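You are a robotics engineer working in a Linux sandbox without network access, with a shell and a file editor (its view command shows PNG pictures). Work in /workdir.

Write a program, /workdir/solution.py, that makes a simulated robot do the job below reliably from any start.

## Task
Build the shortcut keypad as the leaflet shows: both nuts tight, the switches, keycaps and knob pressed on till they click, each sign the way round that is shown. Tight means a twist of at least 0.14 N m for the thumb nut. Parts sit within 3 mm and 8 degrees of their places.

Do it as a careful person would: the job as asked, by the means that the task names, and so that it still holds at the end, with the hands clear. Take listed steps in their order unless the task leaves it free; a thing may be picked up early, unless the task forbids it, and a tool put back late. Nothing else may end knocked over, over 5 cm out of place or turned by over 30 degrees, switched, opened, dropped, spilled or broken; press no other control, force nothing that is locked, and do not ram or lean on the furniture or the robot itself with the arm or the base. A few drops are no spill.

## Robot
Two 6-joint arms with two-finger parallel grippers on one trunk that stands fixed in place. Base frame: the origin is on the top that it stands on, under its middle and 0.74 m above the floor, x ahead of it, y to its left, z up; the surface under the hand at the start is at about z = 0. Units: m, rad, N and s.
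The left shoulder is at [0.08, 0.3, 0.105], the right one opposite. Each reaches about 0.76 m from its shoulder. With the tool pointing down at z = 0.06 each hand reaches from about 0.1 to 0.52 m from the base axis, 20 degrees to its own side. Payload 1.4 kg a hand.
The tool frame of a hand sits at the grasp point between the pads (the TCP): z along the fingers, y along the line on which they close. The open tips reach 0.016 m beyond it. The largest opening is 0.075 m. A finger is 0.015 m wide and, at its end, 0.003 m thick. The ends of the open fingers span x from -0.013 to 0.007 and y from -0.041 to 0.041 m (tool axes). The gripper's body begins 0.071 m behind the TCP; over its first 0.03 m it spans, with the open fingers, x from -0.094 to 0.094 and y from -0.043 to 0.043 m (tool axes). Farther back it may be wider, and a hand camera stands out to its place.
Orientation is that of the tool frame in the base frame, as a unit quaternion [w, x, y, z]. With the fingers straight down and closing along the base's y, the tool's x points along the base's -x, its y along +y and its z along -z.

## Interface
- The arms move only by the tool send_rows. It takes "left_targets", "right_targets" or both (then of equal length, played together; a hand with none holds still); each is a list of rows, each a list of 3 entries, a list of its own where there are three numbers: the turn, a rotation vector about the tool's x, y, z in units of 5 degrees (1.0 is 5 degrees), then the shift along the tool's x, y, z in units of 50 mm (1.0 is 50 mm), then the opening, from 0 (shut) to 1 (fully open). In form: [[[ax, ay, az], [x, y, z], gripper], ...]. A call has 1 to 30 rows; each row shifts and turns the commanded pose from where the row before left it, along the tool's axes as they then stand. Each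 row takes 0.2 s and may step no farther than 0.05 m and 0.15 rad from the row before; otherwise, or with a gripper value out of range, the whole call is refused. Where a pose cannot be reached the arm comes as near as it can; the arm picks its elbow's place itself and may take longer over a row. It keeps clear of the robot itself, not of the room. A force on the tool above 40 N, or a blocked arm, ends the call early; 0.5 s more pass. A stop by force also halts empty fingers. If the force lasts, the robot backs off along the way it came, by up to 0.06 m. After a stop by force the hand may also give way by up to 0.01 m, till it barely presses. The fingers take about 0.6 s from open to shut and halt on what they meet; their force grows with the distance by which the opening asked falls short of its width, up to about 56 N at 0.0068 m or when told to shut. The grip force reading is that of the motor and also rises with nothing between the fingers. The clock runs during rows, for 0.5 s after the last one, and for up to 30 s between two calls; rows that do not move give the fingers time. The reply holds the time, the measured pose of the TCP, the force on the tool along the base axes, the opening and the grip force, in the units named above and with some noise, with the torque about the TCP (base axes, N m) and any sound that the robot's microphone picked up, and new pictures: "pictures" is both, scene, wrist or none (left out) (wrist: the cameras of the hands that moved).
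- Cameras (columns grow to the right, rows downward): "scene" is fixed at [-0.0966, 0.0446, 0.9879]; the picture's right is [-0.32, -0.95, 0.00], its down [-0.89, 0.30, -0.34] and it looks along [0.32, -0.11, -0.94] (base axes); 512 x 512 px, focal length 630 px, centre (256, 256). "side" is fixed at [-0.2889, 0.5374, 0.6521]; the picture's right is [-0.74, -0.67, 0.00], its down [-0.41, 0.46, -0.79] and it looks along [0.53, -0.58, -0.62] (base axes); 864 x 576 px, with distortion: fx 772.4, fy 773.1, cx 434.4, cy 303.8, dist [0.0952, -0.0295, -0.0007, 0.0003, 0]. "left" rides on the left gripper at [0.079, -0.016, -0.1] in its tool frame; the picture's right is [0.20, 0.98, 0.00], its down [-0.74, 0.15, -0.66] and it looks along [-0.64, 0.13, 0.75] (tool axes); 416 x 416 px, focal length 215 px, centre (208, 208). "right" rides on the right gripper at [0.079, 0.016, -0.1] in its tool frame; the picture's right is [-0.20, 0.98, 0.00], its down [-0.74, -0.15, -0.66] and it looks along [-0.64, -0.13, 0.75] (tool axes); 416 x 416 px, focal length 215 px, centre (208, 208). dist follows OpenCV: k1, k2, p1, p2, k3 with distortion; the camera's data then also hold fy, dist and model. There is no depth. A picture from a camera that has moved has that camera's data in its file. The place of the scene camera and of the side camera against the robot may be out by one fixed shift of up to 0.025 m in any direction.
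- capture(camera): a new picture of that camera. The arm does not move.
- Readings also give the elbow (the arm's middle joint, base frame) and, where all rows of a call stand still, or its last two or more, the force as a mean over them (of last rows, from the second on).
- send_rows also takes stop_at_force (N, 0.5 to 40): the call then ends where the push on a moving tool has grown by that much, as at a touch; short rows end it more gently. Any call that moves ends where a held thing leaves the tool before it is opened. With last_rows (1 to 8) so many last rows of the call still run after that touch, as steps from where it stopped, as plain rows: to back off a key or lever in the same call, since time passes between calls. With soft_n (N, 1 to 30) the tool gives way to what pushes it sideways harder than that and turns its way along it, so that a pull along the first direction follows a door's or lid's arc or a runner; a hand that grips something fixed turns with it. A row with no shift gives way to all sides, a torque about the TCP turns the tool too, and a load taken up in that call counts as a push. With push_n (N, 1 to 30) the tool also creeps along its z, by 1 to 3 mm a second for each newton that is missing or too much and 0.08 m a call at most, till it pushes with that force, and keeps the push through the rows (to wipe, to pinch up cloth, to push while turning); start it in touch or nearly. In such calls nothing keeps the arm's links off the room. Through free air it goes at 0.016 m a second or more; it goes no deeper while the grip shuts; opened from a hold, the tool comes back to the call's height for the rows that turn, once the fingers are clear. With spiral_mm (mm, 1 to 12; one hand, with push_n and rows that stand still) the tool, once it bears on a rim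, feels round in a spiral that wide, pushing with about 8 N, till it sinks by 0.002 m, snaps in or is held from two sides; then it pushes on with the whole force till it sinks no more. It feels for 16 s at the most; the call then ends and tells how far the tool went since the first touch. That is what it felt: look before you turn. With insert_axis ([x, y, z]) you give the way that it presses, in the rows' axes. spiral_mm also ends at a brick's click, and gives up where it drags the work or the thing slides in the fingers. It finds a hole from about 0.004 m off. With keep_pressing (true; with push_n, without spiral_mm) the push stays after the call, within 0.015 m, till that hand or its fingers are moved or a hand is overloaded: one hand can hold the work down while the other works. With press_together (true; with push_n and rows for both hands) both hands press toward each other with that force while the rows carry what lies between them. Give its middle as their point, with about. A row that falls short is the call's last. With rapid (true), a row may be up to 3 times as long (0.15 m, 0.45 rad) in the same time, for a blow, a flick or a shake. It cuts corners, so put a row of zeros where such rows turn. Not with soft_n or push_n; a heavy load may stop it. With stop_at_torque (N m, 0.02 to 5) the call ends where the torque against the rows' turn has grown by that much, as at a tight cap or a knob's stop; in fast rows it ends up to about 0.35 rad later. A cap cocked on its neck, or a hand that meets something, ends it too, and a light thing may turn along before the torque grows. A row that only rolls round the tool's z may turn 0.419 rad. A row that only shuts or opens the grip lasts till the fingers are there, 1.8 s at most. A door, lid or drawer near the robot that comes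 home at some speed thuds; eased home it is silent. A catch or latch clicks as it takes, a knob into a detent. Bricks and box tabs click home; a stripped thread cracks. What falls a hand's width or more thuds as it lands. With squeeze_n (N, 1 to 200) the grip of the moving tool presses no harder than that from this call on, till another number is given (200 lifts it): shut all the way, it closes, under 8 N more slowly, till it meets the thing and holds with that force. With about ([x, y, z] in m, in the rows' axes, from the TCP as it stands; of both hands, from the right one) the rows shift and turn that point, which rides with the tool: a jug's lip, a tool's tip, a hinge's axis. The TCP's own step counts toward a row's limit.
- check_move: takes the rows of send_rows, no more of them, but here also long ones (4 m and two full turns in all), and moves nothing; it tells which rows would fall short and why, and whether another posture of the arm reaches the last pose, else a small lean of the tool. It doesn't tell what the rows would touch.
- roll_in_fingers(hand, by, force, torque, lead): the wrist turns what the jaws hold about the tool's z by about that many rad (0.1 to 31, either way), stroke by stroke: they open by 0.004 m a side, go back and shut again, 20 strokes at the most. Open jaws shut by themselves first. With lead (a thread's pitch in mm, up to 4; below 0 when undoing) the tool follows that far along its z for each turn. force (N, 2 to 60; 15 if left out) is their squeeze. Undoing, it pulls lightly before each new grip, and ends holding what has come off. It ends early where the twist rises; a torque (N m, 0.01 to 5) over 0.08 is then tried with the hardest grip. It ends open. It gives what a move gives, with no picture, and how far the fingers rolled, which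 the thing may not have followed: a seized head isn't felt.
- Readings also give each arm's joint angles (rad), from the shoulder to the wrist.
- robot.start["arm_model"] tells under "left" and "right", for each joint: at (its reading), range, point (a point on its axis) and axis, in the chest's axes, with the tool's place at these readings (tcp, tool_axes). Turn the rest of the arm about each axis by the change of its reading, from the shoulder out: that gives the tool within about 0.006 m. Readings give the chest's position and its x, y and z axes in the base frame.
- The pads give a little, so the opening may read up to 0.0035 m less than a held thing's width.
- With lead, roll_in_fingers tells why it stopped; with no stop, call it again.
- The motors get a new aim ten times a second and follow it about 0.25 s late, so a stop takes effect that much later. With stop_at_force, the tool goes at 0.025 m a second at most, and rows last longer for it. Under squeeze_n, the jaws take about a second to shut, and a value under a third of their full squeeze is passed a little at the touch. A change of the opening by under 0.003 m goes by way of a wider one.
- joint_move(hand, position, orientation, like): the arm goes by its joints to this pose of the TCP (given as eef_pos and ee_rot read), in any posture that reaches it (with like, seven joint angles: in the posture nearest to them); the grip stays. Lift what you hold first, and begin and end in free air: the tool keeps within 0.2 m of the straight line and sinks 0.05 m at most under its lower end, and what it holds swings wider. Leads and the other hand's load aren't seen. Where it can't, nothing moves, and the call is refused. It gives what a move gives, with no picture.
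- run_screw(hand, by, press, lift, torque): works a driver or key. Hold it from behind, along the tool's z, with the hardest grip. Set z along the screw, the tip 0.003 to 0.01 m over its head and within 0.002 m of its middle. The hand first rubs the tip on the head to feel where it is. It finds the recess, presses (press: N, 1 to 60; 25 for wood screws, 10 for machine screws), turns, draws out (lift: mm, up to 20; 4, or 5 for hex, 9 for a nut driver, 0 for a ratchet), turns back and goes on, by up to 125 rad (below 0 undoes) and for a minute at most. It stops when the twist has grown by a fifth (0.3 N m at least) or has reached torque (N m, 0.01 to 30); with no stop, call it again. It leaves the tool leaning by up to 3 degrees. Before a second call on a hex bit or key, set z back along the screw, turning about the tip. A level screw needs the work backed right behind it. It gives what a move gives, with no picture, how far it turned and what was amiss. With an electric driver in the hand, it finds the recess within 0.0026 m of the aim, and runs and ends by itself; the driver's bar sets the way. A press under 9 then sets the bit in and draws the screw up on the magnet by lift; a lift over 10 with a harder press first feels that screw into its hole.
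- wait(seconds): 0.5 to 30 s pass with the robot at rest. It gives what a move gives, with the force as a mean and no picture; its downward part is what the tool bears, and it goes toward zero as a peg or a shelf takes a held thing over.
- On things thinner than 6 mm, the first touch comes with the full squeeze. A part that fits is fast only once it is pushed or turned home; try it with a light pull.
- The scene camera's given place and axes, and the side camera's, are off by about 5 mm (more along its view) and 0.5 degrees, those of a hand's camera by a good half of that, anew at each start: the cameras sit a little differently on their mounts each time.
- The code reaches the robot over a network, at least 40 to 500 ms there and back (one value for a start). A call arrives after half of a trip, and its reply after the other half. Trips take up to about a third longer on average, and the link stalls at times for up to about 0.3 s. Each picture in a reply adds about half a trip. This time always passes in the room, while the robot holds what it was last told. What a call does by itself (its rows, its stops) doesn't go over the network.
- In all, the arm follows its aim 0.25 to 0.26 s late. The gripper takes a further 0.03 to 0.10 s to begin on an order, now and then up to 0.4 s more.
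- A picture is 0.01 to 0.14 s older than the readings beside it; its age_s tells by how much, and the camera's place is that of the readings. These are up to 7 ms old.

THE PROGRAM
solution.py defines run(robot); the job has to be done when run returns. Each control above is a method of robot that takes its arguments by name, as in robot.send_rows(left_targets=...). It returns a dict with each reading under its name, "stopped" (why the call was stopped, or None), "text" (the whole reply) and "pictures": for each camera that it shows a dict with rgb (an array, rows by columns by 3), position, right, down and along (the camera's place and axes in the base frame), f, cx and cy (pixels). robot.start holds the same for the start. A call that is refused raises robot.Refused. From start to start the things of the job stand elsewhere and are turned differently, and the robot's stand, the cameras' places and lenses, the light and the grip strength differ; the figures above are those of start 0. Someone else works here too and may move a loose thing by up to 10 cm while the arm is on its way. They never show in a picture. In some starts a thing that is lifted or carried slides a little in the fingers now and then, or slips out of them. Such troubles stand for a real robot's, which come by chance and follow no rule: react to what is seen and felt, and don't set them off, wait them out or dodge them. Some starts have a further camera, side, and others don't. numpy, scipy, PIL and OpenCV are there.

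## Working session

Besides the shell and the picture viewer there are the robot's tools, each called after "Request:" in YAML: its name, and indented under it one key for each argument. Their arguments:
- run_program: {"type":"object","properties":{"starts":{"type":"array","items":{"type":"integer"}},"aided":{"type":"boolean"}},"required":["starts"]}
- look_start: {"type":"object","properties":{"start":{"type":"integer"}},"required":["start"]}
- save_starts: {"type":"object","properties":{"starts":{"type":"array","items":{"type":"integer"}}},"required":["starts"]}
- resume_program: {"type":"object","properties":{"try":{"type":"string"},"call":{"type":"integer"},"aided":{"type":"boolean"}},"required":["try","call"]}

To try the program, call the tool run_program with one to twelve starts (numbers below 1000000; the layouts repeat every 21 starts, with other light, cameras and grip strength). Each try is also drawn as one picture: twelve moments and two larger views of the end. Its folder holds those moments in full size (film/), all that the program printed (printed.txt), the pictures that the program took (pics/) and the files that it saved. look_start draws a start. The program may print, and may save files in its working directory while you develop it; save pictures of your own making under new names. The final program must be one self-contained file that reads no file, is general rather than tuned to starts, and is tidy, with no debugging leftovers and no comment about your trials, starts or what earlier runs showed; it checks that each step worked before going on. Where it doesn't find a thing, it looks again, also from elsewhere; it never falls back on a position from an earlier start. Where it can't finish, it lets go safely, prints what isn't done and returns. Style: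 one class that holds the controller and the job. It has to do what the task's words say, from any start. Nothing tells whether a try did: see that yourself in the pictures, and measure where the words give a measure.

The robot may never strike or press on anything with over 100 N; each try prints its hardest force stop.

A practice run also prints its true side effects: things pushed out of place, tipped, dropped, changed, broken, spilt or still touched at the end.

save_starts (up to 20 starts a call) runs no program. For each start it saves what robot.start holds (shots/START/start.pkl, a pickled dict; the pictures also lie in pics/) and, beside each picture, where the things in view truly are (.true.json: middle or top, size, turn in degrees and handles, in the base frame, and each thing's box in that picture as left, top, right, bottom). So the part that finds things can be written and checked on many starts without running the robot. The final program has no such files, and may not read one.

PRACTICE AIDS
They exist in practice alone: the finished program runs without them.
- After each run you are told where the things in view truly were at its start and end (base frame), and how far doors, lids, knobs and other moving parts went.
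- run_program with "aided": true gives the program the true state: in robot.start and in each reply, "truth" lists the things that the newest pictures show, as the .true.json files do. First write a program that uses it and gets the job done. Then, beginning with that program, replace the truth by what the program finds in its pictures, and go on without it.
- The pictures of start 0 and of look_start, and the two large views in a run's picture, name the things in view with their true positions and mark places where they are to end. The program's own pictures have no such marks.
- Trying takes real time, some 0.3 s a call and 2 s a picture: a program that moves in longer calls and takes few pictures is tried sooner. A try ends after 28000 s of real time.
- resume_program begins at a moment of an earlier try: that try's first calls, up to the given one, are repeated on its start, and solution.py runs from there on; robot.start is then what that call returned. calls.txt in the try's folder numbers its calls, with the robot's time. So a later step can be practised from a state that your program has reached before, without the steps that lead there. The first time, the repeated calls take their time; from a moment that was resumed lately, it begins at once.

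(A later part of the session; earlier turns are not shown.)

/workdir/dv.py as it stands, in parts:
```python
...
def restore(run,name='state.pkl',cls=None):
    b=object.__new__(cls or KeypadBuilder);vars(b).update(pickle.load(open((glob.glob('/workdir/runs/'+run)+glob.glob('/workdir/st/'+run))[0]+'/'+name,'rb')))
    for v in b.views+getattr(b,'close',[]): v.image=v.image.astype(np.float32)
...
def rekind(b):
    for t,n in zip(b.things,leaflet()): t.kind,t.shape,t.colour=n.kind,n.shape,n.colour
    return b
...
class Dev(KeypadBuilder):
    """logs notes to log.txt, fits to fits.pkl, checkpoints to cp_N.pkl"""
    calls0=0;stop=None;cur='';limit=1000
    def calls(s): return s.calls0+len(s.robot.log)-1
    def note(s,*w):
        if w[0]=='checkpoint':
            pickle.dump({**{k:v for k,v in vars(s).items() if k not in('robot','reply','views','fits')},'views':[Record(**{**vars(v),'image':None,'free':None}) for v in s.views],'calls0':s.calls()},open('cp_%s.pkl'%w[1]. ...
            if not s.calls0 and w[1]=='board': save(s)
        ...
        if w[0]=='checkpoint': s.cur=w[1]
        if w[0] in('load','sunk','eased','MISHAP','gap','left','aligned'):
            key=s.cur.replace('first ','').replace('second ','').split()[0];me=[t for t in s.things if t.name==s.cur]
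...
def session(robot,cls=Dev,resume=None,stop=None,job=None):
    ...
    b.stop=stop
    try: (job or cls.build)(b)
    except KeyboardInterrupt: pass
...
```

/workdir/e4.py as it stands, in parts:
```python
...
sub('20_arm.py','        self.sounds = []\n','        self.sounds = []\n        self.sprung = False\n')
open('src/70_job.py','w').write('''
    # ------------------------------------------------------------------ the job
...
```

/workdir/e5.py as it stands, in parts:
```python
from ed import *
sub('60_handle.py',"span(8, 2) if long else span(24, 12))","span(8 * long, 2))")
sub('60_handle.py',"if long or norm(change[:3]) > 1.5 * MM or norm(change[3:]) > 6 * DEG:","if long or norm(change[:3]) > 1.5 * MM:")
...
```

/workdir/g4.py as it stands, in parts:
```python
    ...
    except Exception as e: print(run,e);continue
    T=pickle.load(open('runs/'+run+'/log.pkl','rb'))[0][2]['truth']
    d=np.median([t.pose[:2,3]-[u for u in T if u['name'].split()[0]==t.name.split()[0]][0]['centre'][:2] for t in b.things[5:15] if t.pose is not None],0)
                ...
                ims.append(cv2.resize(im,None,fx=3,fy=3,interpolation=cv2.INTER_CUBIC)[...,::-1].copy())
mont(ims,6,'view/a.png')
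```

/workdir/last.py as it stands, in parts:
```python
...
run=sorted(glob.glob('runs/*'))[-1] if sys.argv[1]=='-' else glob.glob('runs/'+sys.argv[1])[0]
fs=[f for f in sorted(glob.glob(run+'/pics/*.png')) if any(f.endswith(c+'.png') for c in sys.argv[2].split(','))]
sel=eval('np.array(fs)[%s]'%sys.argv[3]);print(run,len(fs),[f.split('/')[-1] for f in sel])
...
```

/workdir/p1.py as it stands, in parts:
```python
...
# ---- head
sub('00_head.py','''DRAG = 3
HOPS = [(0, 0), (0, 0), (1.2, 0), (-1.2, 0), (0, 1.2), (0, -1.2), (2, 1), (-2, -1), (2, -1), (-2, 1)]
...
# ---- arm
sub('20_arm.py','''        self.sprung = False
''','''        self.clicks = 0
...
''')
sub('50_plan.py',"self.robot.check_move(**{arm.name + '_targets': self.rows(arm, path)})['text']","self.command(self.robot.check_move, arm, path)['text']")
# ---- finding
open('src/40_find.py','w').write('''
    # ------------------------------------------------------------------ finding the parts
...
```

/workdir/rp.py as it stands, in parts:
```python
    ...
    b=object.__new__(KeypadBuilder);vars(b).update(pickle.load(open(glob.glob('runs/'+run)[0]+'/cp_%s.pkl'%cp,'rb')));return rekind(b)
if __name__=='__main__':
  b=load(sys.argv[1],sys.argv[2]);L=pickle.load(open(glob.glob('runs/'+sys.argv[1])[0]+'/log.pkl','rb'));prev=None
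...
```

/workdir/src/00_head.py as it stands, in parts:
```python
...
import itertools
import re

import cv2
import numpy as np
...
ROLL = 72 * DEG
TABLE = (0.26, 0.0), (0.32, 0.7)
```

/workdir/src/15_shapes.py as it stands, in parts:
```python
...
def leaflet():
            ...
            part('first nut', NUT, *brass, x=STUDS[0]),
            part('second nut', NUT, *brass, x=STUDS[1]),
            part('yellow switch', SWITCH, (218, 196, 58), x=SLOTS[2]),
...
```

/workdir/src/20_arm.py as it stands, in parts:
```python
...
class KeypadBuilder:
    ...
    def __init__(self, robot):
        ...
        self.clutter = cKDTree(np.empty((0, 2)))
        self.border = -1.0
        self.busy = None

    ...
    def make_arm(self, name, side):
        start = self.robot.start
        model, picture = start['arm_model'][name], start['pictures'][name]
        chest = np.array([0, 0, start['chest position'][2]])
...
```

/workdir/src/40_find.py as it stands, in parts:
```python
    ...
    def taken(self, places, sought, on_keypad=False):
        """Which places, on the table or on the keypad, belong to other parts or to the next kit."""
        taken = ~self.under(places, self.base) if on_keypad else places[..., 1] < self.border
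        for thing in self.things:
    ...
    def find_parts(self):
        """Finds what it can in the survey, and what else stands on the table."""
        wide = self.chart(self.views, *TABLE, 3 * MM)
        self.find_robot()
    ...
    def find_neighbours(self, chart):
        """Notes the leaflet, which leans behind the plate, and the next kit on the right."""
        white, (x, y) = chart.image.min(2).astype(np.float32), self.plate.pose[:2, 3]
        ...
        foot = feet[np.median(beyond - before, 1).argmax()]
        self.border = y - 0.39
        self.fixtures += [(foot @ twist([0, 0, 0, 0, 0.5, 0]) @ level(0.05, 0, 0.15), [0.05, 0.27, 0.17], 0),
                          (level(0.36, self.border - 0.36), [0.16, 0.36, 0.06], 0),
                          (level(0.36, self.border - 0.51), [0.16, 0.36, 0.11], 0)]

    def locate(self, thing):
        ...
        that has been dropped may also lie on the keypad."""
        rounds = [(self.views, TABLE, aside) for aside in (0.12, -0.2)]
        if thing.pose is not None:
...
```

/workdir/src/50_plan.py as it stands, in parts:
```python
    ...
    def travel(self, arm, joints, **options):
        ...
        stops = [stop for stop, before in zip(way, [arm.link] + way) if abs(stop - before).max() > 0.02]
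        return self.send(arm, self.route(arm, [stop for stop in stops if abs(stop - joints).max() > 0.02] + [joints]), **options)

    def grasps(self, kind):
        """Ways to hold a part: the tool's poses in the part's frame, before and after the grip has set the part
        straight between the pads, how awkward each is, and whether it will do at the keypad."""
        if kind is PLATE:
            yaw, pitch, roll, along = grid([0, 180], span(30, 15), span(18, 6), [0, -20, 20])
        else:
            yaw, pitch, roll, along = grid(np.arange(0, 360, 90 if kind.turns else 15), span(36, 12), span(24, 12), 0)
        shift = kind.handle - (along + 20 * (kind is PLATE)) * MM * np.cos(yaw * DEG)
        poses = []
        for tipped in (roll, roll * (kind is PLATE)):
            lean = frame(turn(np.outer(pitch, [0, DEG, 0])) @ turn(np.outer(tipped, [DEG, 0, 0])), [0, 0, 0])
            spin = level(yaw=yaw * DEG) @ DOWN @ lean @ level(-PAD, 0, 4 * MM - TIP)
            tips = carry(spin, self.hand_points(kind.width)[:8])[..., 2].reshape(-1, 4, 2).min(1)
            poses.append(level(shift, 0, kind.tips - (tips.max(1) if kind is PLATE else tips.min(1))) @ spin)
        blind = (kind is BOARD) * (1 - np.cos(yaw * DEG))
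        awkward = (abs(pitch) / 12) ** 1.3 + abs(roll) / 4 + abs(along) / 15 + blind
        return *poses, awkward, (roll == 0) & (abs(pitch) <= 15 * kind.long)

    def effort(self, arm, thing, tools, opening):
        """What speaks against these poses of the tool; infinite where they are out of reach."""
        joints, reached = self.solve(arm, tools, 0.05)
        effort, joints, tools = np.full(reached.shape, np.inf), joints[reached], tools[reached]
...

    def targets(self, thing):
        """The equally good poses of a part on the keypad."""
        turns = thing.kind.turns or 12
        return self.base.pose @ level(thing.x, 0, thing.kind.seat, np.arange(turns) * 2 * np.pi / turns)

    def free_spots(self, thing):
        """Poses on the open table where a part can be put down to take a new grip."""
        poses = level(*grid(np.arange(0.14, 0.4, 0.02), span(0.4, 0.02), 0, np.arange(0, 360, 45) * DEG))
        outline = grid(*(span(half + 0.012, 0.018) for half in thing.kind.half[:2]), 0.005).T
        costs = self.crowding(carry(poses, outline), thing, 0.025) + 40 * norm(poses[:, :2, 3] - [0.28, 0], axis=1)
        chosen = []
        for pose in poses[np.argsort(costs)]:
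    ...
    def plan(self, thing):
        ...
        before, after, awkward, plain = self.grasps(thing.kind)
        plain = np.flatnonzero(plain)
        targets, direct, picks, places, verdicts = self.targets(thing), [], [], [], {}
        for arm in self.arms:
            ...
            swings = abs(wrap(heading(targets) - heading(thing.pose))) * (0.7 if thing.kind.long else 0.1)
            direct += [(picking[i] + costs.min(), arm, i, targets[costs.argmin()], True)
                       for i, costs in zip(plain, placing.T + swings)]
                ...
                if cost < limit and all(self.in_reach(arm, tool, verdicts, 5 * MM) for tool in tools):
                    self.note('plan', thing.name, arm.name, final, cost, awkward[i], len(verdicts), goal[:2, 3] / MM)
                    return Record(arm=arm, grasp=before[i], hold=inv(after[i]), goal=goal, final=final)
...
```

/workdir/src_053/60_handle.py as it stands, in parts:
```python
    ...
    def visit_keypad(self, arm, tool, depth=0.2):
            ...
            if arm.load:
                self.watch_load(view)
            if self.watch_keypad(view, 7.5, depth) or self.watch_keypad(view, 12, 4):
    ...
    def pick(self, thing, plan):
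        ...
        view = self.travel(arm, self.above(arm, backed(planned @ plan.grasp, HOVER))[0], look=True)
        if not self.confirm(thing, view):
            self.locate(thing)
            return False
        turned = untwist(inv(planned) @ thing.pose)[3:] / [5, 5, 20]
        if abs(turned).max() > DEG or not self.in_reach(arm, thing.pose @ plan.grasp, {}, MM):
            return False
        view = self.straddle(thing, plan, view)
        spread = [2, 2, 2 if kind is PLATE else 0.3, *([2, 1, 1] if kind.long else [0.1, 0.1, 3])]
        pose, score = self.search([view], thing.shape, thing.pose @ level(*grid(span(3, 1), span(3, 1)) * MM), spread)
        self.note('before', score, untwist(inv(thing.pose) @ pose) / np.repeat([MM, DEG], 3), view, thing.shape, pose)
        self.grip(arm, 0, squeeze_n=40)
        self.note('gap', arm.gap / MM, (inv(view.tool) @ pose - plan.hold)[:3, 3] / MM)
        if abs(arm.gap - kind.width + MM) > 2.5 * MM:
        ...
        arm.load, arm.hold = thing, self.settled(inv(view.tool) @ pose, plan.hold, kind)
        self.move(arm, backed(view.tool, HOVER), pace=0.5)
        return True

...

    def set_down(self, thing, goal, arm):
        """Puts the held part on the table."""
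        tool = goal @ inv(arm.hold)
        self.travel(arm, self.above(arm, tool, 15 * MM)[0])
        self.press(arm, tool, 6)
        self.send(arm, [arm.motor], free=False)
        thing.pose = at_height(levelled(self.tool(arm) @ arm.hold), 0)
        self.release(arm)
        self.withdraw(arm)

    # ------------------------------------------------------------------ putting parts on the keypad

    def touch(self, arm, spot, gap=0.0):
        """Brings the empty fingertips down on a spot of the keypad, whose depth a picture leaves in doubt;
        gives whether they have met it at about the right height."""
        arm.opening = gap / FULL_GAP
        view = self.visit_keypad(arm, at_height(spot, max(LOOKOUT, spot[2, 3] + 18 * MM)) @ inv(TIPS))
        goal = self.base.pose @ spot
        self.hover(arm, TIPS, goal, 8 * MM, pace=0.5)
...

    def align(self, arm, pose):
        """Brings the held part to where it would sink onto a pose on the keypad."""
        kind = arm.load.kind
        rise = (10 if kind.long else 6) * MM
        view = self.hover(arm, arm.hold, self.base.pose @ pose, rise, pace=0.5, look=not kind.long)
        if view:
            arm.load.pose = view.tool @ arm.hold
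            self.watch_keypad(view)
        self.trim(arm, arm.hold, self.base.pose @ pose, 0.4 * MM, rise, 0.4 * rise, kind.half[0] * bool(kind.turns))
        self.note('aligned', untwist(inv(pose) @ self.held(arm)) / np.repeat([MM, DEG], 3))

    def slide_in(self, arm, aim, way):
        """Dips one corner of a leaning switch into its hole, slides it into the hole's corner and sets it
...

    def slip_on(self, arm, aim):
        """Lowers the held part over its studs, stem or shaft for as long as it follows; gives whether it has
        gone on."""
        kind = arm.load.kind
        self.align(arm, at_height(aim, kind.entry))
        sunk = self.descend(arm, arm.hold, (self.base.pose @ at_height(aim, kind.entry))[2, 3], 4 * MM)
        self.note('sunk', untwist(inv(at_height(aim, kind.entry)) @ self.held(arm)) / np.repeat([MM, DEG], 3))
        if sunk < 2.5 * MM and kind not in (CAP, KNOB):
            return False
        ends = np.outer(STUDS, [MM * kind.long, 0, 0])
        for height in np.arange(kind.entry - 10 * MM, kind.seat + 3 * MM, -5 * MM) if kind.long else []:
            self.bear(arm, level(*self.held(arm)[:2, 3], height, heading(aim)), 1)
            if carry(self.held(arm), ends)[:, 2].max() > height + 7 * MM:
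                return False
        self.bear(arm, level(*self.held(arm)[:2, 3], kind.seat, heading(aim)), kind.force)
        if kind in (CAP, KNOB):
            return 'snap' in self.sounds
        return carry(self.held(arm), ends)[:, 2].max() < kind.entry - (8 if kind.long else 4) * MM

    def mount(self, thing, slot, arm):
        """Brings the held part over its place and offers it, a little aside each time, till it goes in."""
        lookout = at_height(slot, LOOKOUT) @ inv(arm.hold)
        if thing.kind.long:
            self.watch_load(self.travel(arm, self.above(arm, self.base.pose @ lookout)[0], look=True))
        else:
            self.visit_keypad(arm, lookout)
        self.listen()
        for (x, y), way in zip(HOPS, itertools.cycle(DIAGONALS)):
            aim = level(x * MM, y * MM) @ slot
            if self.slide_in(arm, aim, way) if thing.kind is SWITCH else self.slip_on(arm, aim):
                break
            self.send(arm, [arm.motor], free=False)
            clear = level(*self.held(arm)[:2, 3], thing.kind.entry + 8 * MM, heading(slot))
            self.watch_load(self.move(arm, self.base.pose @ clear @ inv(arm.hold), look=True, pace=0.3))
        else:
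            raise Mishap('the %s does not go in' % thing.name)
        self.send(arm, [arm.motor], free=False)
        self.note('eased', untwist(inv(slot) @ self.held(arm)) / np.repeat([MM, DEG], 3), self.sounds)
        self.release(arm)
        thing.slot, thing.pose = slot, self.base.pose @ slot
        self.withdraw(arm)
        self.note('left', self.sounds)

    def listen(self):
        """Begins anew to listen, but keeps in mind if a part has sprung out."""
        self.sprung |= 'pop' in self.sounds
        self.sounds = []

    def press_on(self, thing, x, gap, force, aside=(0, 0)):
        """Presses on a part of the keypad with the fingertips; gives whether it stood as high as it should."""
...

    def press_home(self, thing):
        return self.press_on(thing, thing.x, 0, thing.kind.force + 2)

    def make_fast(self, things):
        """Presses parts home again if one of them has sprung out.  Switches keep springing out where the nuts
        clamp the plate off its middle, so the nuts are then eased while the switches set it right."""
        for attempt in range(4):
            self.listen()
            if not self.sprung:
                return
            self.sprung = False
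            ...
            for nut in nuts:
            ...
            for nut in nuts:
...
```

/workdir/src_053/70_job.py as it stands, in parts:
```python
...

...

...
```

```bash
cd /workdir; cat > p2.py <<'E'
from ed import *
sub('00_head.py','TABLE = (0.26, 0.0), (0.32, 0.7)\n','')
sub('20_arm.py','        self.border = -1.0\n','        self.table = (0.26, 0.0), (0.32, 0.7)\n')
sub('40_find.py','''"""Which places, on the table or on the keypad, belong to other parts or to the next kit."""
        taken = ~self.under(places, self.base) if on_keypad else places[..., 1] < self.border''','''"""Which places, on the table or on the keypad, belong to other parts."""
        taken = ~self.under(places, self.base) if on_keypad else np.zeros(places.shape[:-1], bool)''')
sub('40_find.py','self.chart(self.views, *TABLE, 3 * MM)','self.chart(self.views, *self.table, 3 * MM)')
sub('40_find.py','(self.views, TABLE, aside)','(self.views, self.table, aside)')
sub('40_find.py','''        self.border = y - 0.39
''','''        self.table = (0.26, y + 0.06), (0.32, 0.45)
''')
sub('40_find.py','''(level(0.36, self.border - 0.36), [0.16, 0.36, 0.06], 0),
                          (level(0.36, self.border - 0.51), [0.16, 0.36, 0.11], 0)]''','''(level(0.36, y - 0.75), [0.16, 0.36, 0.06], 0), (level(0.36, y - 0.9), [0.16, 0.36, 0.11], 0)]''')
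sub('40_find.py','''"""Notes the leaflet, which leans behind the plate, and the next kit on the right."""''','''"""Notes the leaflet, which leans behind the plate, and the next kit, where this one's table ends."""''')
# ---- planning
method('50_plan.py','grasps','''
    def grasps(self, kind):
        """Ways to hold a part: the tool's poses in the part's frame, before and after the grip has set the part
        straight between the pads, how awkward each is, and which will do to mount it or to roll it upright."""
        if kind is PLATE:
            yaw, pitch, roll, along = grid([0, 180], span(30, 15), span(18, 6), [0, -20, 20])
        else:
            step = 180 if not kind.upright else 90 if kind.turns else 15
            yaw, pitch, roll, along = grid(np.arange(0, 360, step), span(36, 12), span(24, 12), 0)
        shift = kind.handle - (along + 20 * (kind is PLATE)) * MM * np.cos(yaw * DEG)
        poses = []
        for tipped in (roll, roll * (kind is PLATE)):
            lean = frame(turn(np.outer(pitch, [0, DEG, 0])) @ turn(np.outer(tipped, [DEG, 0, 0])), [0, 0, 0])
            spin = level(yaw=yaw * DEG) @ DOWN @ lean @ level(-PAD, 0, 4 * MM - TIP)
            tips = carry(spin, self.hand_points(kind.width)[:8])[..., 2].reshape(-1, 4, 2).min(1)
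            poses.append(level(shift, 0, kind.tips - (tips.max(1) if kind is PLATE else tips.min(1))) @ spin)
        blind = (kind is BOARD) * (1 - np.cos(yaw * DEG))
        awkward = (abs(pitch) / 12) ** 1.3 + abs(roll) / 4 + abs(along) / 15 + blind
        plain = (roll == 0) & (abs(pitch) <= 15 * kind.long) if kind.upright else poses[1][:, 0, 2] < -0.5
        return *poses, awkward, np.flatnonzero(plain)
''')
method('50_plan.py','targets','''
    def targets(self, thing):
        """The equally good poses of a part on the keypad; for a tumbled one, poses on the table from which it
        topples the rest of a quarter turn."""
        kind = thing.kind
        if not kind.upright:
            tipped = twist([0, 0, 0, 0, -ROLL, 0]) @ level(*-kind.middle)
            return self.free_spots(thing) @ level(z=-carry(tipped, thing.shape[:, :3])[:, 2].min()) @ tipped
        turns = kind.turns or 12
        return self.base.pose @ level(thing.x, 0, kind.seat, np.arange(turns) * 2 * np.pi / turns)
''')
sub('50_plan.py','''        plain = np.flatnonzero(plain)
        targets, direct''','''        for tool in thing.tried:
            awkward = awkward + 4 * (norm((thing.pose @ before - tool) * [1, 1, 1, 30], axis=(1, 2)) < 0.25)
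        targets, direct''')
sub('50_plan.py','targets[costs.argmin()], True)','targets[costs.argmin()], thing.kind.upright)')
sub('50_plan.py','''                    self.note('plan', thing.name''','''                    self.note('plan', thing.name, thing.kind.upright''')
sub('50_plan.py','''        return self.send(arm, self.route(arm, [stop for stop in stops if abs(stop - joints).max() > 0.02] + [joints]), **options)''','''        stops = [stop for stop in stops if abs(stop - joints).max() > 0.02]
        return self.send(arm, self.route(arm, stops + [joints]), **options)''')
# ---- handling
method('60_handle.py','watch_load','''
    def watch_load(self, view, trusted=False):
        """Fits the held part to a picture; it may have slid along the fingers or swung between the pads.  A small
        shift is taken for the picture's own error, unless that is trusted."""
        arm = view.arm
        thing, across = arm.load, level(yaw=heading(inv(arm.hold)))
        pose, long = view.tool @ arm.hold @ across, arm.load.kind.long
        shape = (thing.shape.reshape(-1, 4, 3) @ across[:3, :3]).reshape(-1, 12)
        z, roll, pitch = grid(span(5, 1), span(6 * long, 2), span(8 * long, 2))
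        pads = level(*(inv(pose) @ view.tool @ level(PAD, 0, TIP - 3 * MM))[:3, 3])
        poses = pose @ pads @ twist(np.c_[0 * z, 0 * z, z * MM, roll * DEG, pitch * DEG, 0 * z]) @ inv(pads)
        spread = [2, 1, 3, 3, 3, 2] if long else [0.4, 0.3, 1.5, 0.5, 0.7, 0.7]
        fitted, score = self.search([view], shape, poses, spread)
        change = inv(pose @ pads) @ fitted @ pads
        self.note('load', score, untwist(change) / np.repeat([MM, DEG], 3), view, shape, fitted)
        if norm(change[:3, 3]) < 1.5 * MM and not trusted:
            change = frame(change[:3, :3] if long else np.eye(3), [0, 0, 0])
        thing.pose = pose @ pads @ change @ inv(across @ pads)
        arm.hold = inv(view.tool) @ thing.pose
''')
sub('60_handle.py','''        if not self.confirm(thing, view):
            self.locate(thing)
            return False
        turned = untwist(inv(planned) @ thing.pose)[3:] / [5, 5, 20]
        if abs(turned).max() > DEG or not self.in_reach(arm, thing.pose @ plan.grasp, {}, MM):
            return False
''','''        if not self.confirm(thing, view):
            thing.tried.append(planned @ plan.grasp)
            self.locate(thing)
            return False
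        turned = untwist(inv(planned) @ thing.pose)[3:] / [5, 5, 20]
        if thing.kind is not kind or abs(turned).max() > DEG:
            return False
        thing.tried.append(thing.pose @ plan.grasp)
        if not self.in_reach(arm, thing.pose @ plan.grasp, {}, MM):
            return False
''')
sub('60_handle.py','''        self.grip(arm, 0, squeeze_n=40)
        self.note('gap\'''','''        if score < 0.15:
            raise Mishap('the %s is not between the fingers' % thing.name)
        self.grip(arm, 0, squeeze_n=40)
        self.note('gap\'''')
sub('60_handle.py','''        self.move(arm, backed(view.tool, HOVER), pace=0.5)
''','''        thing.tried = []
        self.move(arm, backed(view.tool, HOVER), pace=0.5)
''')
method('60_handle.py','set_down','''
    def set_down(self, thing, goal, arm):
        """Puts the held part on the table."""
        tool = goal @ inv(arm.hold)
        self.travel(arm, self.above(arm, tool, 15 * MM)[0])
        self.press(arm, tool, 6)
        self.send(arm, [arm.motor], free=False)
        self.let_fall(arm)
        if goal[2, 2] < 0.5:
            vars(thing).update(vars(thing.forms[0]))
        self.release(arm)
        self.withdraw(arm)

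    def let_fall(self, arm):
        """Takes the held part to lie on the table beneath the hand."""
        middle = self.tool(arm) @ arm.hold @ level(*arm.load.kind.middle)
        arm.load.pose = at_height(levelled(middle), 0)
''')
method('60_handle.py','bear','''
    def bear(self, arm, pose, force, aside=(0, 0), **options):
        """Presses the held part toward a pose on the keypad."""
        tool = self.base.pose @ pose @ inv(arm.hold)
        view = self.press(arm, tool, force, aside=self.base.pose[:2, :2] @ aside, **options)
        self.note('bear', force, untwist(inv(pose) @ self.held(arm)) / np.repeat([MM, DEG], 3), self.reply[arm.name + '_wrist_force'][2])
        return view
''')
method('60_handle.py','align','''
    def align(self, arm, pose):
        """Brings the held part's leading point to where it would sink onto a pose on the keypad."""
        kind = arm.load.kind
        lead, rise = arm.hold @ level(kind.lead), (8 if kind.long else 6) * MM
        view = self.hover(arm, lead, self.base.pose @ pose, rise, pace=0.5, look=not kind.long)
        if view:
            arm.load.pose = view.tool @ arm.hold
            self.watch_keypad(view)
        self.trim(arm, lead, self.base.pose @ pose, 0.4 * MM, rise, 0.4 * rise, kind.lever)
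        self.note('aligned', untwist(inv(pose) @ self.held(arm) @ level(kind.lead)) / np.repeat([MM, DEG], 3))
''')
method('60_handle.py','slip_on','''
    def slip_on(self, arm, aim):
        """Lowers the held part over its stud, stem or shaft for as long as it follows; gives whether it has
        gone on."""
        kind = arm.load.kind
        entry = at_height(aim, kind.entry) @ twist([kind.lead, 0, 0, 0, kind.dip, 0])
        self.align(arm, entry)
        sunk = self.descend(arm, arm.hold @ level(kind.lead), (self.base.pose @ entry)[2, 3], 4 * MM)
        self.note('sunk', untwist(inv(entry) @ self.held(arm) @ level(kind.lead)) / np.repeat([MM, DEG], 3))
        if sunk < 2.5 * MM and kind not in (CAP, KNOB):
            return False
        if kind.long:
            return self.thread(arm)
        self.bear(arm, level(*self.held(arm)[:2, 3], kind.seat, heading(aim)), kind.force)
        return self.held(arm)[2, 3] < kind.entry - 4 * MM if kind is NUT else 'snap' in self.sounds

    def thread(self, arm):
        """Lowers a long part that has found one stud, and swings it from side to side till the other end has
        found its own; gives whether both ends have gone down."""
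        kind, lead = arm.load.kind, level(arm.load.kind.lead)

        def lower(height, force):
            pose = at_height(levelled(self.held(arm) @ lead), height) @ inv(lead)
            self.watch_load(self.bear(arm, pose, force, look=True))
            self.note('ends', carry(self.held(arm), np.outer(STUDS, [MM, 0, 0])).ravel() / MM)
            return carry(self.held(arm), np.outer(STUDS, [MM, 0, 0]))[:, 2].max() < height + 5 * MM

        for swing in (0.03, 0.045, 0.06, 0):
            if lower(kind.entry - 10 * MM, 1):
                return lower(kind.seat, kind.force)
            if swing:
                spin = np.linalg.solve(self.jacobian(arm, arm.link, arm.hold @ lead), [0, 0, 0, 0, 0, swing])
                self.send(arm, arm.aim + np.outer(np.sin(np.linspace(0, 4 * np.pi, 29)), spin), free=False)
        return False

    @staticmethod
    def likeliest(misses, sight, bias):
        """The likeliest spot for a part's hole that misses have not ruled out.  Pictures leave most doubt along
        the camera's line of sight, and a bias along it."""
        spots = grid(span(4.5, 0.25), span(4.5, 0.25)).T
        chance = (1 + ((spots[:, 0] - bias) / 3) ** 2 + (spots[:, 1] / 2) ** 2) ** -3
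        spots = spots @ turn([0, 0, -sight])[:2, :2] * MM
        for spot, weight in misses:
            chance *= 1 - weight * np.exp(-0.5 * (norm(spots - spot, axis=1) / (0.7 * MM)) ** 2)
        return spots[chance.argmax()]
''')
method('60_handle.py','mount','''
    def mount(self, thing, slot, arm):
        """Brings the held part over its place and offers it, a little aside each time, till it goes in."""
        kind, lookout = thing.kind, at_height(slot, LOOKOUT) @ inv(arm.hold)
        if kind.long:
            self.watch_load(self.travel(arm, self.above(arm, self.base.pose @ lookout)[0], look=True), trusted=True)
        else:
            self.visit_keypad(arm, lookout)
        self.sounds, misses = [], []
        for way in np.tile(DIAGONALS, (4 if kind.long else 2, 1)):
            spot = self.likeliest(misses, heading(lookout), kind is BOARD)
            aim = level(*spot) @ slot
            if self.slide_in(arm, aim, way) if kind is SWITCH else self.slip_on(arm, aim):
                break
            misses += [(spot, 0.35), (((self.held(arm) - slot) @ level(kind.lead))[:2, 3], 0.85)]
            self.send(arm, [arm.motor], free=False)
            clear = level(*self.held(arm)[:2, 3], kind.entry + 8 * MM, heading(slot))
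            self.watch_load(self.move(arm, self.base.pose @ clear @ inv(arm.hold), look=True, pace=0.3))
        else:
            raise Mishap('the %s does not go in' % thing.name)
        if kind.long and self.shove is not None: self.bear(arm, self.held(arm), 0.5, self.shove)  # DEV
        self.send(arm, [arm.motor], free=False)
        self.note('eased', untwist(inv(slot) @ self.held(arm)) / np.repeat([MM, DEG], 3), 'tool', lookout[:2, :2].T @ ((self.held(arm) - slot) @ level(kind.lead))[:2, 3] / MM, self.sounds)
        self.release(arm)
        thing.slot, thing.pose = slot, self.base.pose @ slot
        self.withdraw(arm)
        self.note('left', self.sounds)
''')
method('60_handle.py','listen','')
method('60_handle.py','press_on','')
method('60_handle.py','press_home','''
    def press_home(self, thing):
        """Presses on a part of the keypad with the fingertips; gives whether it stood as high as it should."""
        spots = level(thing.x, 0, thing.kind.seat + thing.kind.top, np.arange(0, 360, 15) * DEG)
        tools, verdicts = self.base.pose @ spots @ inv(TIPS), {}
        options = [(cost + (arm is not self.busy) + 3 * abs(spot[1, 0]), arm, spot, tool) for arm in self.arms
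                   for cost, spot, tool in zip(self.effort(arm, thing, tools, -thing.kind.width), spots, tools)]
        for cost, arm, spot, tool in sorted(options, key=lambda option: option[0]):
            if cost < np.inf and self.in_reach(arm, tool, verdicts, 3 * MM):
                met = self.touch(arm, spot)
                if met:
                    self.press(arm, self.tool(arm), thing.kind.force + 2)
                    self.send(arm, [arm.motor], free=False)
                self.withdraw(arm)
                self.note('pressed', thing.name, met, self.clicks, self.sounds)
                return met
        raise Stuck('no hand can press on the %s' % thing.name)
''')
method('60_handle.py','make_fast','''
    def make_fast(self, thing):
        """Presses parts home, the latest first, till each has clicked and none has sprung out again.  Switches
        spring out where the nuts clamp the plate off its middle, so these are eased while the switch sets it right."""
        fitted = [other for other in self.things[:4:-1] if other.slot is not None]
        for attempt in range(6):
            if self.clicks >= len(fitted):
                break
            nuts = self.nuts if self.sprung and (thing.kind is SWITCH or attempt > 1) else []
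            self.note('make_fast', self.clicks, len(fitted), len(nuts))
            for nut in nuts:
                self.loosen(nut)
            self.sprung, clicks = False, self.clicks
            met = [self.press_home(other) for other in fitted if self.clicks < len(fitted)]
            if not met[0] or (self.clicks == clicks and not self.sprung):
                thing.slot, thing.done = None, False
                raise Mishap('the %s does not sit in its place' % thing.name)
            for nut in nuts:
                self.tighten(nut)
        else:
            raise Stuck('the %s or one of its like keeps springing out' % thing.name)
        self.sprung = False
''')
sub('60_handle.py','''        if not self.touch(arm, level(nut.x, 0, nut.slot[2, 3] + NUT.top, yaws.mean())):
            raise Mishap''','''        if not self.touch(arm, level(nut.x, 0, nut.slot[2, 3] + NUT.top, yaws.mean())):
            nut.slot = nut.slot if nut.turned else None
            raise Mishap''')
method('60_handle.py','tighten','''
    def tighten(self, nut):
        """Runs a nut down its stud stroke by stroke, and then draws it tight."""
        arm, yaws = self.reach_round(nut)
        limit = nut.turned + 10
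        while nut.turned < limit:
            height = max(0.032 - nut.turned * 0.5 * MM, 0.029)
            self.turn_to(arm, nut, height, yaws, yaws[0])
            self.grip(arm, 0, squeeze_n=10)
            if arm.gap < NUT.width - 5 * MM:
                nut.slot = nut.slot if nut.turned else None
                raise Mishap('the %s is not on its stud' % nut.name)
            nut.turned += self.turn_to(arm, nut, height, yaws, yaws[-1], free=False, stop_at_torque=0.1) / (2 * np.pi)
            stopped = self.reply['stopped']
            self.note('stroke', nut.turned, arm.gap / MM, self.reply[arm.name + '_ft_torque'][2] * 100, bool(stopped))
            self.release(arm, 12 * MM)
            if (stopped or nut.turned > 6.5) and self.draw_tight(arm, nut, yaws):
                nut.slot, nut.done = at_height(nut.slot, PLATE.seat + PLATE.top), True
                return self.withdraw(arm)
        raise Stuck('the %s does not get tight' % nut.name)
''')
sub('60_handle.py','''        arm, yaws = self.reach_round(nut)
        for _ in range(int''','''        arm, yaws = self.reach_round(nut)
        nut.done = False
        for _ in range(int''')
method('70_job.py','finish','')
method('70_job.py','recover','''
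    def recover(self, thing):
        """After a mishap: puts down what is still held, or lets go and looks where the part has got to."""
        arm, thing.upset = self.busy, True
        if arm and arm.load and arm.gap > thing.kind.width - 5 * MM:
            self.withdraw(arm)
            spots = self.free_spots(thing)
            return self.set_down(thing, spots[self.effort(arm, thing, spots @ inv(arm.hold), 6 * MM).argmin()], arm)
        if arm:
            if arm.load:
                self.let_fall(arm)
            self.release(arm, max(thing.kind.width + 10 * MM - arm.gap, 0))
            self.withdraw(arm)
        if thing.slot is None:
            self.locate(thing)
''')
method('70_job.py','fit','''
    def fit(self, thing):
        """Takes a part one step further, and fastens it once it is in its place."""
        if thing.slot is not None or self.bring(thing):
            if thing.kind is NUT:
                self.tighten(thing)
            elif not thing.kind.long:
                self.make_fast(thing)
            thing.done = True
''')
method('70_job.py','build','''
    def build(self):
        """Works on the first part that isn't done till there is none, and tries again after mishaps."""
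        tries, upset = Counter(), None
        while upset or not all(thing.done for thing in self.things):
            thing = upset or next(thing for thing in self.things if not thing.done)
            if not tries[thing.name]: self.note('checkpoint', thing.name)  # DEV
            tries[thing.name] += 1
            if tries[thing.name] > 20:
                raise Stuck('the %s could not be fitted' % thing.name)
            try:
                self.recover(thing) if upset else self.fit(thing)
                upset = None
            except Mishap as mishap:
                self.note('MISHAP', str(mishap)[:110], self.sounds)
                print('Trying again:', mishap)
                upset = thing

    def stand_clear(self):
        """Puts down or lets go of what is held, and takes the hand away."""
        arm = self.busy
        if arm and arm.load:
            self.recover(arm.load)
        elif arm and self.tool(arm)[2, 3] < LOOKOUT + TIP:
            self.release(arm)
            self.withdraw(arm)
        if self.busy:
            self.travel(self.busy, PARK)

    def work(self):
        try:
            if not self.views:  # DEV
              self.survey()
              self.calibrate()
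              self.find_parts()
            self.build()
            self.stand_clear()
            self.make_fast(self.things[-1])
        except (Stuck, Mishap) as trouble:
            self.note('STUCK', trouble)
            print('Stopped:', trouble)
        try:
            self.stand_clear()
        except (Stuck, Mishap) as trouble:
            print('The hands are not clear:', trouble)
        missing = [thing.name for thing in self.things if not thing.done]
        print('Not done: ' + ', '.join(missing) if missing else 'The keypad is built.')
        self.note('DONE' if not missing else 'FAILED')


def run(robot):
    KeypadBuilder(robot).work()
''')
sub('00_head.py','import re\n','import re\nfrom collections import Counter\n')
s=open('dv.py').read()
s=s.replace("for t,n in zip(b.things,leaflet()): t.kind,t.shape,t.colour=n.kind,n.shape,n.colour","""new=leaflet()
    for n in new:
        t=[t for t in b.things if t.name==n.name][0];k=[f.kind for f in t.forms].index(t.kind) if hasattr(t,'forms') else 0
        vars(n).update({a:v for a,v in vars(t).items() if a in('pose','slot','done','upset','turned','tried')},**vars(n.forms[min(k,len(n.forms)-1)]))
    for a in b.arms:
        if a.load: a.load=[n for n in new if n.name==a.load.name][0]
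    b.things=new;b.base,b.board,b.plate=new[:3];b.nuts=new[3:5]
    for k,v in dict(clicks=0,table=((.26,0),(.32,.7))).items(): vars(b).setdefault(k,v)""")
s=s.replace("limit=1000","limit=1700").replace("(job or cls.build)","(job or cls.work)").replace("    def note(s,*w):\n","    def note(s,*w):\n        if w[0]=='short?' and not w[1]: return\n")
s=s.replace("w[0] in('load','sunk',","w[0] in('ends','located','confirm','load','sunk',")
open('dv.py','w').write(s)
E
python p2.py && ./mk.sh; cat > fake.py <<'E'
# replay a run's survey offline:  b=replay(run)
from dv import *
import json
from PIL import Image
class Fake:
    Refused=RuntimeError
    def __init__(s,run):
        s.d=glob.glob('/workdir/runs/'+run)[0];s.L=pickle.load(open(s.d+'/log.pkl','rb'));s.i=0;s.P=sorted(glob.glob(s.d+'/pics/*.png'));s.log=[0]
        s.start=dict(s.L[0][2],pictures={n:s.pic(s.d+'/pics/000_%s.png'%n) for n in('left','right')});s.P=[p for p in s.P if '/000_' not in p]
    def pic(s,p): return dict(json.load(open(p[:-3]+'json')),rgb=np.array(Image.open(p).convert('RGB')))
    def send_rows(s,**k):
        s.i+=1;n,k0,r=s.L[s.i];r=dict(r)
        if k0.get('pictures')=='wrist': p=s.P.pop(0);r['pictures']={p.split('_')[-1][:-4]:s.pic(p)}
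        return r
def replay(run):
    b=KeypadBuilder(Fake(run));b.survey();print(b.calibrate());return b
E
cat runs/053_start82/pics/000_left.json; ls runs/053_start82/pics | wc -l
```

```text
{"position": [0.3192, 0.2793, 0.209], "right": [-0.2018, 0.9794, -0.0044], "down": [0.7511, 0.1576, 0.641], "along": [0.6286, 0.1261, -0.7676], "f": 215.2, "cx": 208.0, "cy": 208.0, "age_s": 0.092}60
```

```bash
cd /workdir; cat > p3.py <<'E'
from ed import *
method('60_handle.py','make_fast','''
    def make_fast(self, thing):
        """Presses parts home, the latest first, till each has clicked and none has sprung out again.  Switches
        spring out where the nuts clamp the plate off its middle, so these are eased while the switch sets it right."""
        fitted = [other for other in self.things[5:] if other.slot is not None]
        uppermost = list({other.x: other for other in fitted}.values())
        uppermost.sort(key=fitted.index, reverse=True)
        for attempt in range(6):
            if self.clicks >= len(fitted):
                self.sprung = False
                return
            nuts = self.nuts if self.sprung and (thing.kind is SWITCH or attempt > 1) else []
            self.note('make_fast', self.clicks, len(fitted), len(nuts))
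            for nut in nuts:
                self.loosen(nut)
            self.sprung, clicks = False, self.clicks
            astray = [other for other in uppermost if self.clicks < len(fitted) and not self.press_home(other)]
            if astray or (self.clicks == clicks and not self.sprung):
                other = (astray or uppermost)[0]
                other.slot, other.done, other.upset = None, False, True
                raise Mishap('the %s does not sit in its place' % other.name)
            for nut in nuts:
                self.tighten(nut)
        raise Stuck('the %s or one of its like keeps springing out' % thing.name)
''')
sub('70_job.py','''                upset = None
            except''','''                upset = None
                if all(other.done for other in self.things):
                    self.stand_clear()
                    self.things[-1].done = self.clicks >= len(self.things[5:])
            except''')
sub('70_job.py','''            self.build()
            self.stand_clear()
            self.make_fast(self.things[-1])
''','''            self.build()
''')
E
python p3.py; ./mk.sh; cat > g5.py <<'E'
from fake import *
b=replay('053_start82');save(b,'runs/053_start82/state.pkl')
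T=b.robot.L[0][2]['truth']
for t in T[:3]: print(t)
wide=b.chart(b.views,*b.table,3*MM)
cv2.imwrite('view/a.png',cv2.resize(wide.image[...,::-1],None,fx=2,fy=2))
b.adopt(b.plate,b.find(b.plate,b.views,wide));print(b.plate.sure,untwist(b.plate.pose)*[1e3,1e3,1e3,57,57,57])
for t in (b.board,b.base):
  for r in b.spot_long(t,wide):
    for y in (0,np.pi):
        f=b.examine_long(t,b.views,r@level(yaw=y));print(t.name,r[:2,3]*1e3,round(heading(r)/DEG),round(f.sure,2),f.sure and (untwist(f.pose)*[1e3,1e3,1e3,57,57,57],b.coloured(t,t.kind,b.views,f.pose)))
E
python g5.py
```

```text
([np.float64(0.7375995349700004), np.float64(0.6638873191930441)], np.float64(0.5187014820042343))
{'name': 'keypad base', 'centre': [0.238, -0.069, 0.019], 'size': [0.226, 0.074, 0.037], 'yaw': -91.0, 'tilt': 0, 'foot_top_z': [0.0, 0.037]}
{'name': 'circuit board', 'centre': [0.383, -0.226, 0.015], 'size': [0.21, 0.044, 0.018], 'yaw': 131.0, 'tilt': 4, 'foot_top_z': [0.0, 0.03]}
{'name': 'switch plate', 'centre': [0.453, -0.126, 0.012], 'size': [0.214, 0.048, 0.004], 'yaw': -84.0, 'tilt': 16, 'foot_top_z': [0.0, 0.024]}
0.7570812835865951 [ 435.6 -134.1    8.9   13.9   11.9   94.7]
board [ 362.  -232.5] 129 0.47 (array([ 364.3, -231.2,    4.7,    1.7,   -5.3,  128.7]), np.float64(0.9850476955497899))
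board [ 362.  -232.5] 129 0.39 (array([ 364.7, -231.2,    2.8,    6.2,   -0.2,  -50.3]), np.float64(0.9851745617219008))
board [104.  592.5] 87 0.2 (array([102.3, 602.2,   2.8,  -2.8,  -5.5,  87.7]), np.float64(0.755590622165476))
board [104.  592.5] 87 0.18 (array([101.7, 601.9,   0.7,   3.4,  -2. , -90.9]), np.float64(0.7555266239528745))
board [374.  592.5] 90 0.13 (array([376.3, 586.2,   2.5,   5.4,   4.5,  88.2]), np.float64(0.7689199170310841))
board [374.  592.5] 90 0.14 (array([375.8, 587.2,   2.9,  -2.9,   4.4, -90.4]), np.float64(0.768759243745312))
base [230.  -73.5] -93 0.56 (array([230.6, -73.6,   0.2,   0.1,   0. , -91.2]), np.float64(0.9996615339788444))
base [230.  -73.5] -93 0.09 (array([229. , -73.3,   0.3,   1.3,   1.8,  88. ]), np.float64(0.17888151119993184))
base [137.  364.5] -90 0.24 (array([138.6, 373.4,  -2.7,  -0.7,  -0.7, -91.4]), np.float64(0.9936799198482674))
base [137.  364.5] -90 0.22 (array([137.1, 373.3,  -3.3,  -0.6,   0.6,  89.5]), np.float64(0.9987628601396014))
base [122.  364.5] 87 0.23 (array([122.1, 373.5,  -2.2,  -0.1,   0.2,  88.7]), np.float64(0.9921144701235725))
base [122.  364.5] 87 0.21 (array([125.6, 373.4,  -1.3,  -0.3,  -0.4, -92.2]), np.float64(0.9770350590285439))
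```

View /workdir/view/a.png

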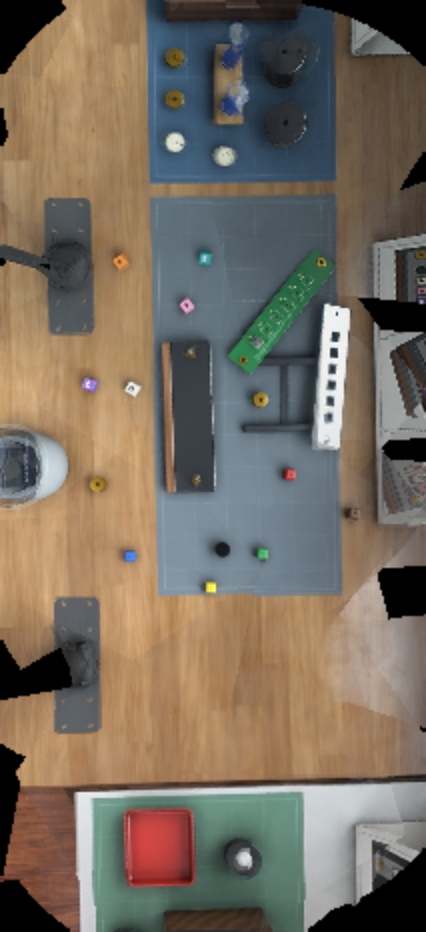

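```bash
cd /workdir; cat > g6.py <<'E'
# offline find_parts on saved surveys
from dv import *
from multiprocessing import Pool
def one(d):
    b=restore(d.split('/')[-1]);n=KeypadBuilder.__new__(KeypadBuilder);vars(n).update(vars(b));b=n
    T=getattr(b,'T',None) or pickle.load(open(d+'/log.pkl','rb'))[0][2]['truth']
    if isinstance(T,dict): T=list(T.values())
    b.things=leaflet();b.base,b.board,b.plate=b.things[:3];b.base.slot=np.eye(4);b.fixtures=[];b.table=(.26,0),(.32,.7);b.clutter=cKDTree(np.empty((0,2)))
    b.locate=lambda t:False
    try: b.find_parts()
    except Stuck as e: return d+' '+str(e)
    out=[];low=[]
    for t in b.things:
        key=t.name.replace('first ','').replace('second ','').split()[0]
        U=[u for u in T if key in u['name']]
        if t.pose is None: out.append(t.name+' MISSING');continue
        e=min(norm(np.array(u['centre'][:2])-t.pose[:2,3]) for u in U) if U else -1
        if e>.03: out.append('%s WRONG %.0f %.2f'%(t.name,e*1e3,t.sure))
        if t.sure<.3: low.append('%s %.2f'%(t.name,t.sure))
    near=b.chart(b.views,*b.table,1.5*MM);ex=[]
    for t in b.things[3:]:
        F=[f for f in b.find(t,b.views,near) if t.pose is None or norm((f.pose-t.pose)[:2,3])>.02]
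        if F and t.name!='second nut': f=max(F,key=lambda f:f.sure);ex.append('%s %.2f/%.2f@%.0f,%.0f'%(t.name,f.sure,getattr(t,'sure',0),f.pose[0,3]*1e3,(f.pose-b.plate.pose)[1,3]*1e3))
    return '%s %s low %s false %s'%(d[5:],out,low,ex)
if __name__=='__main__':
    D=[p[:-10] for p in sorted(glob.glob('runs/'+sys.argv[1]+'/state.pkl'))]
    with Pool(2) as p:
        for r in p.imap(one,D): print(r,flush=True)
E
time python g6.py '053*'; time python g6.py '037*' 2>&1 | tail -14
```

```text
053_start76 [] low [] false ['cream keycap 0.23/0.48@252,-366']
053_start77 [] low [] false ['brown switch 0.28/0.42@562,249', 'cream keycap 0.25/0.46@293,-368']
053_start78 [] low [] false ['cream keycap 0.26/0.56@295,-364']
053_start79 ['orange keycap WRONG 63 0.21'] low ['orange keycap 0.21'] false ['first nut 0.35/0.46@227,-301', 'yellow switch 0.43/0.49@227,-300', 'brown switch 0.23/0.36@545,-76', 'orange keycap 0.21/0.21@437,-300', 'cream keycap 0.20/0.52@553,76']
053_start80 ['green switch MISSING'] low [] false ['brown switch 0.22/0.39@564,-251', 'cream keycap 0.23/0.48@306,-364']
053_start81 [] low ['brown switch 0.25'] false ['brown switch 0.20/0.25@429,-315', 'cream keycap 0.21/0.49@306,-359']
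053_start82 [] low ['brown switch 0.23'] false ['brown switch 0.20/0.23@289,-281', 'cream keycap 0.24/0.54@285,-331']
053_start83 [] low [] false ['first nut 0.27/0.46@547,-161', 'brown switch 0.26/0.32@556,-158', 'cream keycap 0.24/0.45@308,-360']
053_start84 [] low ['brown switch 0.26', 'knob 0.26'] false ['cream keycap 0.27/0.49@264,-361']
053_start85 [] low [] false ['first nut 0.26/0.43@301,-345', 'brown switch 0.25/0.42@566,-239', 'cream keycap 0.29/0.51@308,-345']
053_start88 [] low ['green switch 0.29'] false ['first nut 0.25/0.49@548,-180', 'brown switch 0.25/0.40@552,-137']
053_start95 [] low [] false ['cream keycap 0.27/0.50@321,-359']
Still running in the background as job /tmp/bash_jobs.1000/8c6d2ea79bc4 (pid 10933).
real	5m35.466s
user	10m44.905s
sys	0m12.752s
```

```bash
cd /workdir; cat > g7.py <<'E'
# crops of true parts: run:key ...
from dv import *
from mont import mont
ims=[]
for item in sys.argv[1:]:
    run,key=item.split(':');b=restore(run);T=pickle.load(open('runs/'+run+'/log.pkl','rb'))[0][2]['truth']
    ds=[t.pose[:2,3]-[u for u in T if u['name'].split()[0]==t.name.split()[0]][0]['centre'][:2] for t in b.things[5:15] if t.pose is not None]
    d=np.median(ds,0) if ds else np.array([-.01,-.005])
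    u=[u for u in T if key in u['name']][0];p=np.r_[u['centre'][:2]+d,.008];V=b.best_views(b.views,p,3);cols=[]
    for v in (V*3)[:3]:
        c=b.project(v,p[None])[0];im=cv2.getRectSubPix(v.image.astype(np.uint8),(70,70),tuple(map(float,c)));cols.append(np.median(im[31:39,31:39].reshape(-1,3),0).astype(int))
        ims.append(cv2.resize(im,None,fx=3,fy=3,interpolation=cv2.INTER_CUBIC)[...,::-1].copy())
    print(item,p*1e3,*cols)
mont(ims,6,'view/a.png')
E
python g7.py 053_start79:orange 053_start79:yellow 053_start80:green 053_start88:green 053_start81:brown 053_start82:brown 053_start84:brown 053_start84:knob; cat /tmp/bash_jobs.1000/8c6d2ea79bc4/stdout | tail -n +13
```

```text
053_start79:orange [ 231.7 -315.9    8. ] [255 230 135] [255 219 127] [255 210 115]
053_start79:yellow [320.7 204.1   8. ] [253 221  73] [225 194  61] [165 145  64]
053_start80:green [257.4 388.6   8. ] [135 222 136] [137 229 136] [106 204 126]
053_start88:green [105.6 133.3   8. ] [ 95 218 133] [ 97 219 135] [ 94 211 131]
053_start81:brown [155.5  55.5   8. ] [99 75 55] [90 69 52] [92 70 54]
053_start82:brown [474.  75.   8.] [97 69 51] [155 139 133] [157 144 138]
053_start84:brown [84.1 29.7  8. ] [131  97  73] [124  90  65] [149 119 100]
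053_start84:knob [ 401.1 -256.3    8. ] [21 25 30] [30 36 42] [26 31 37]
```

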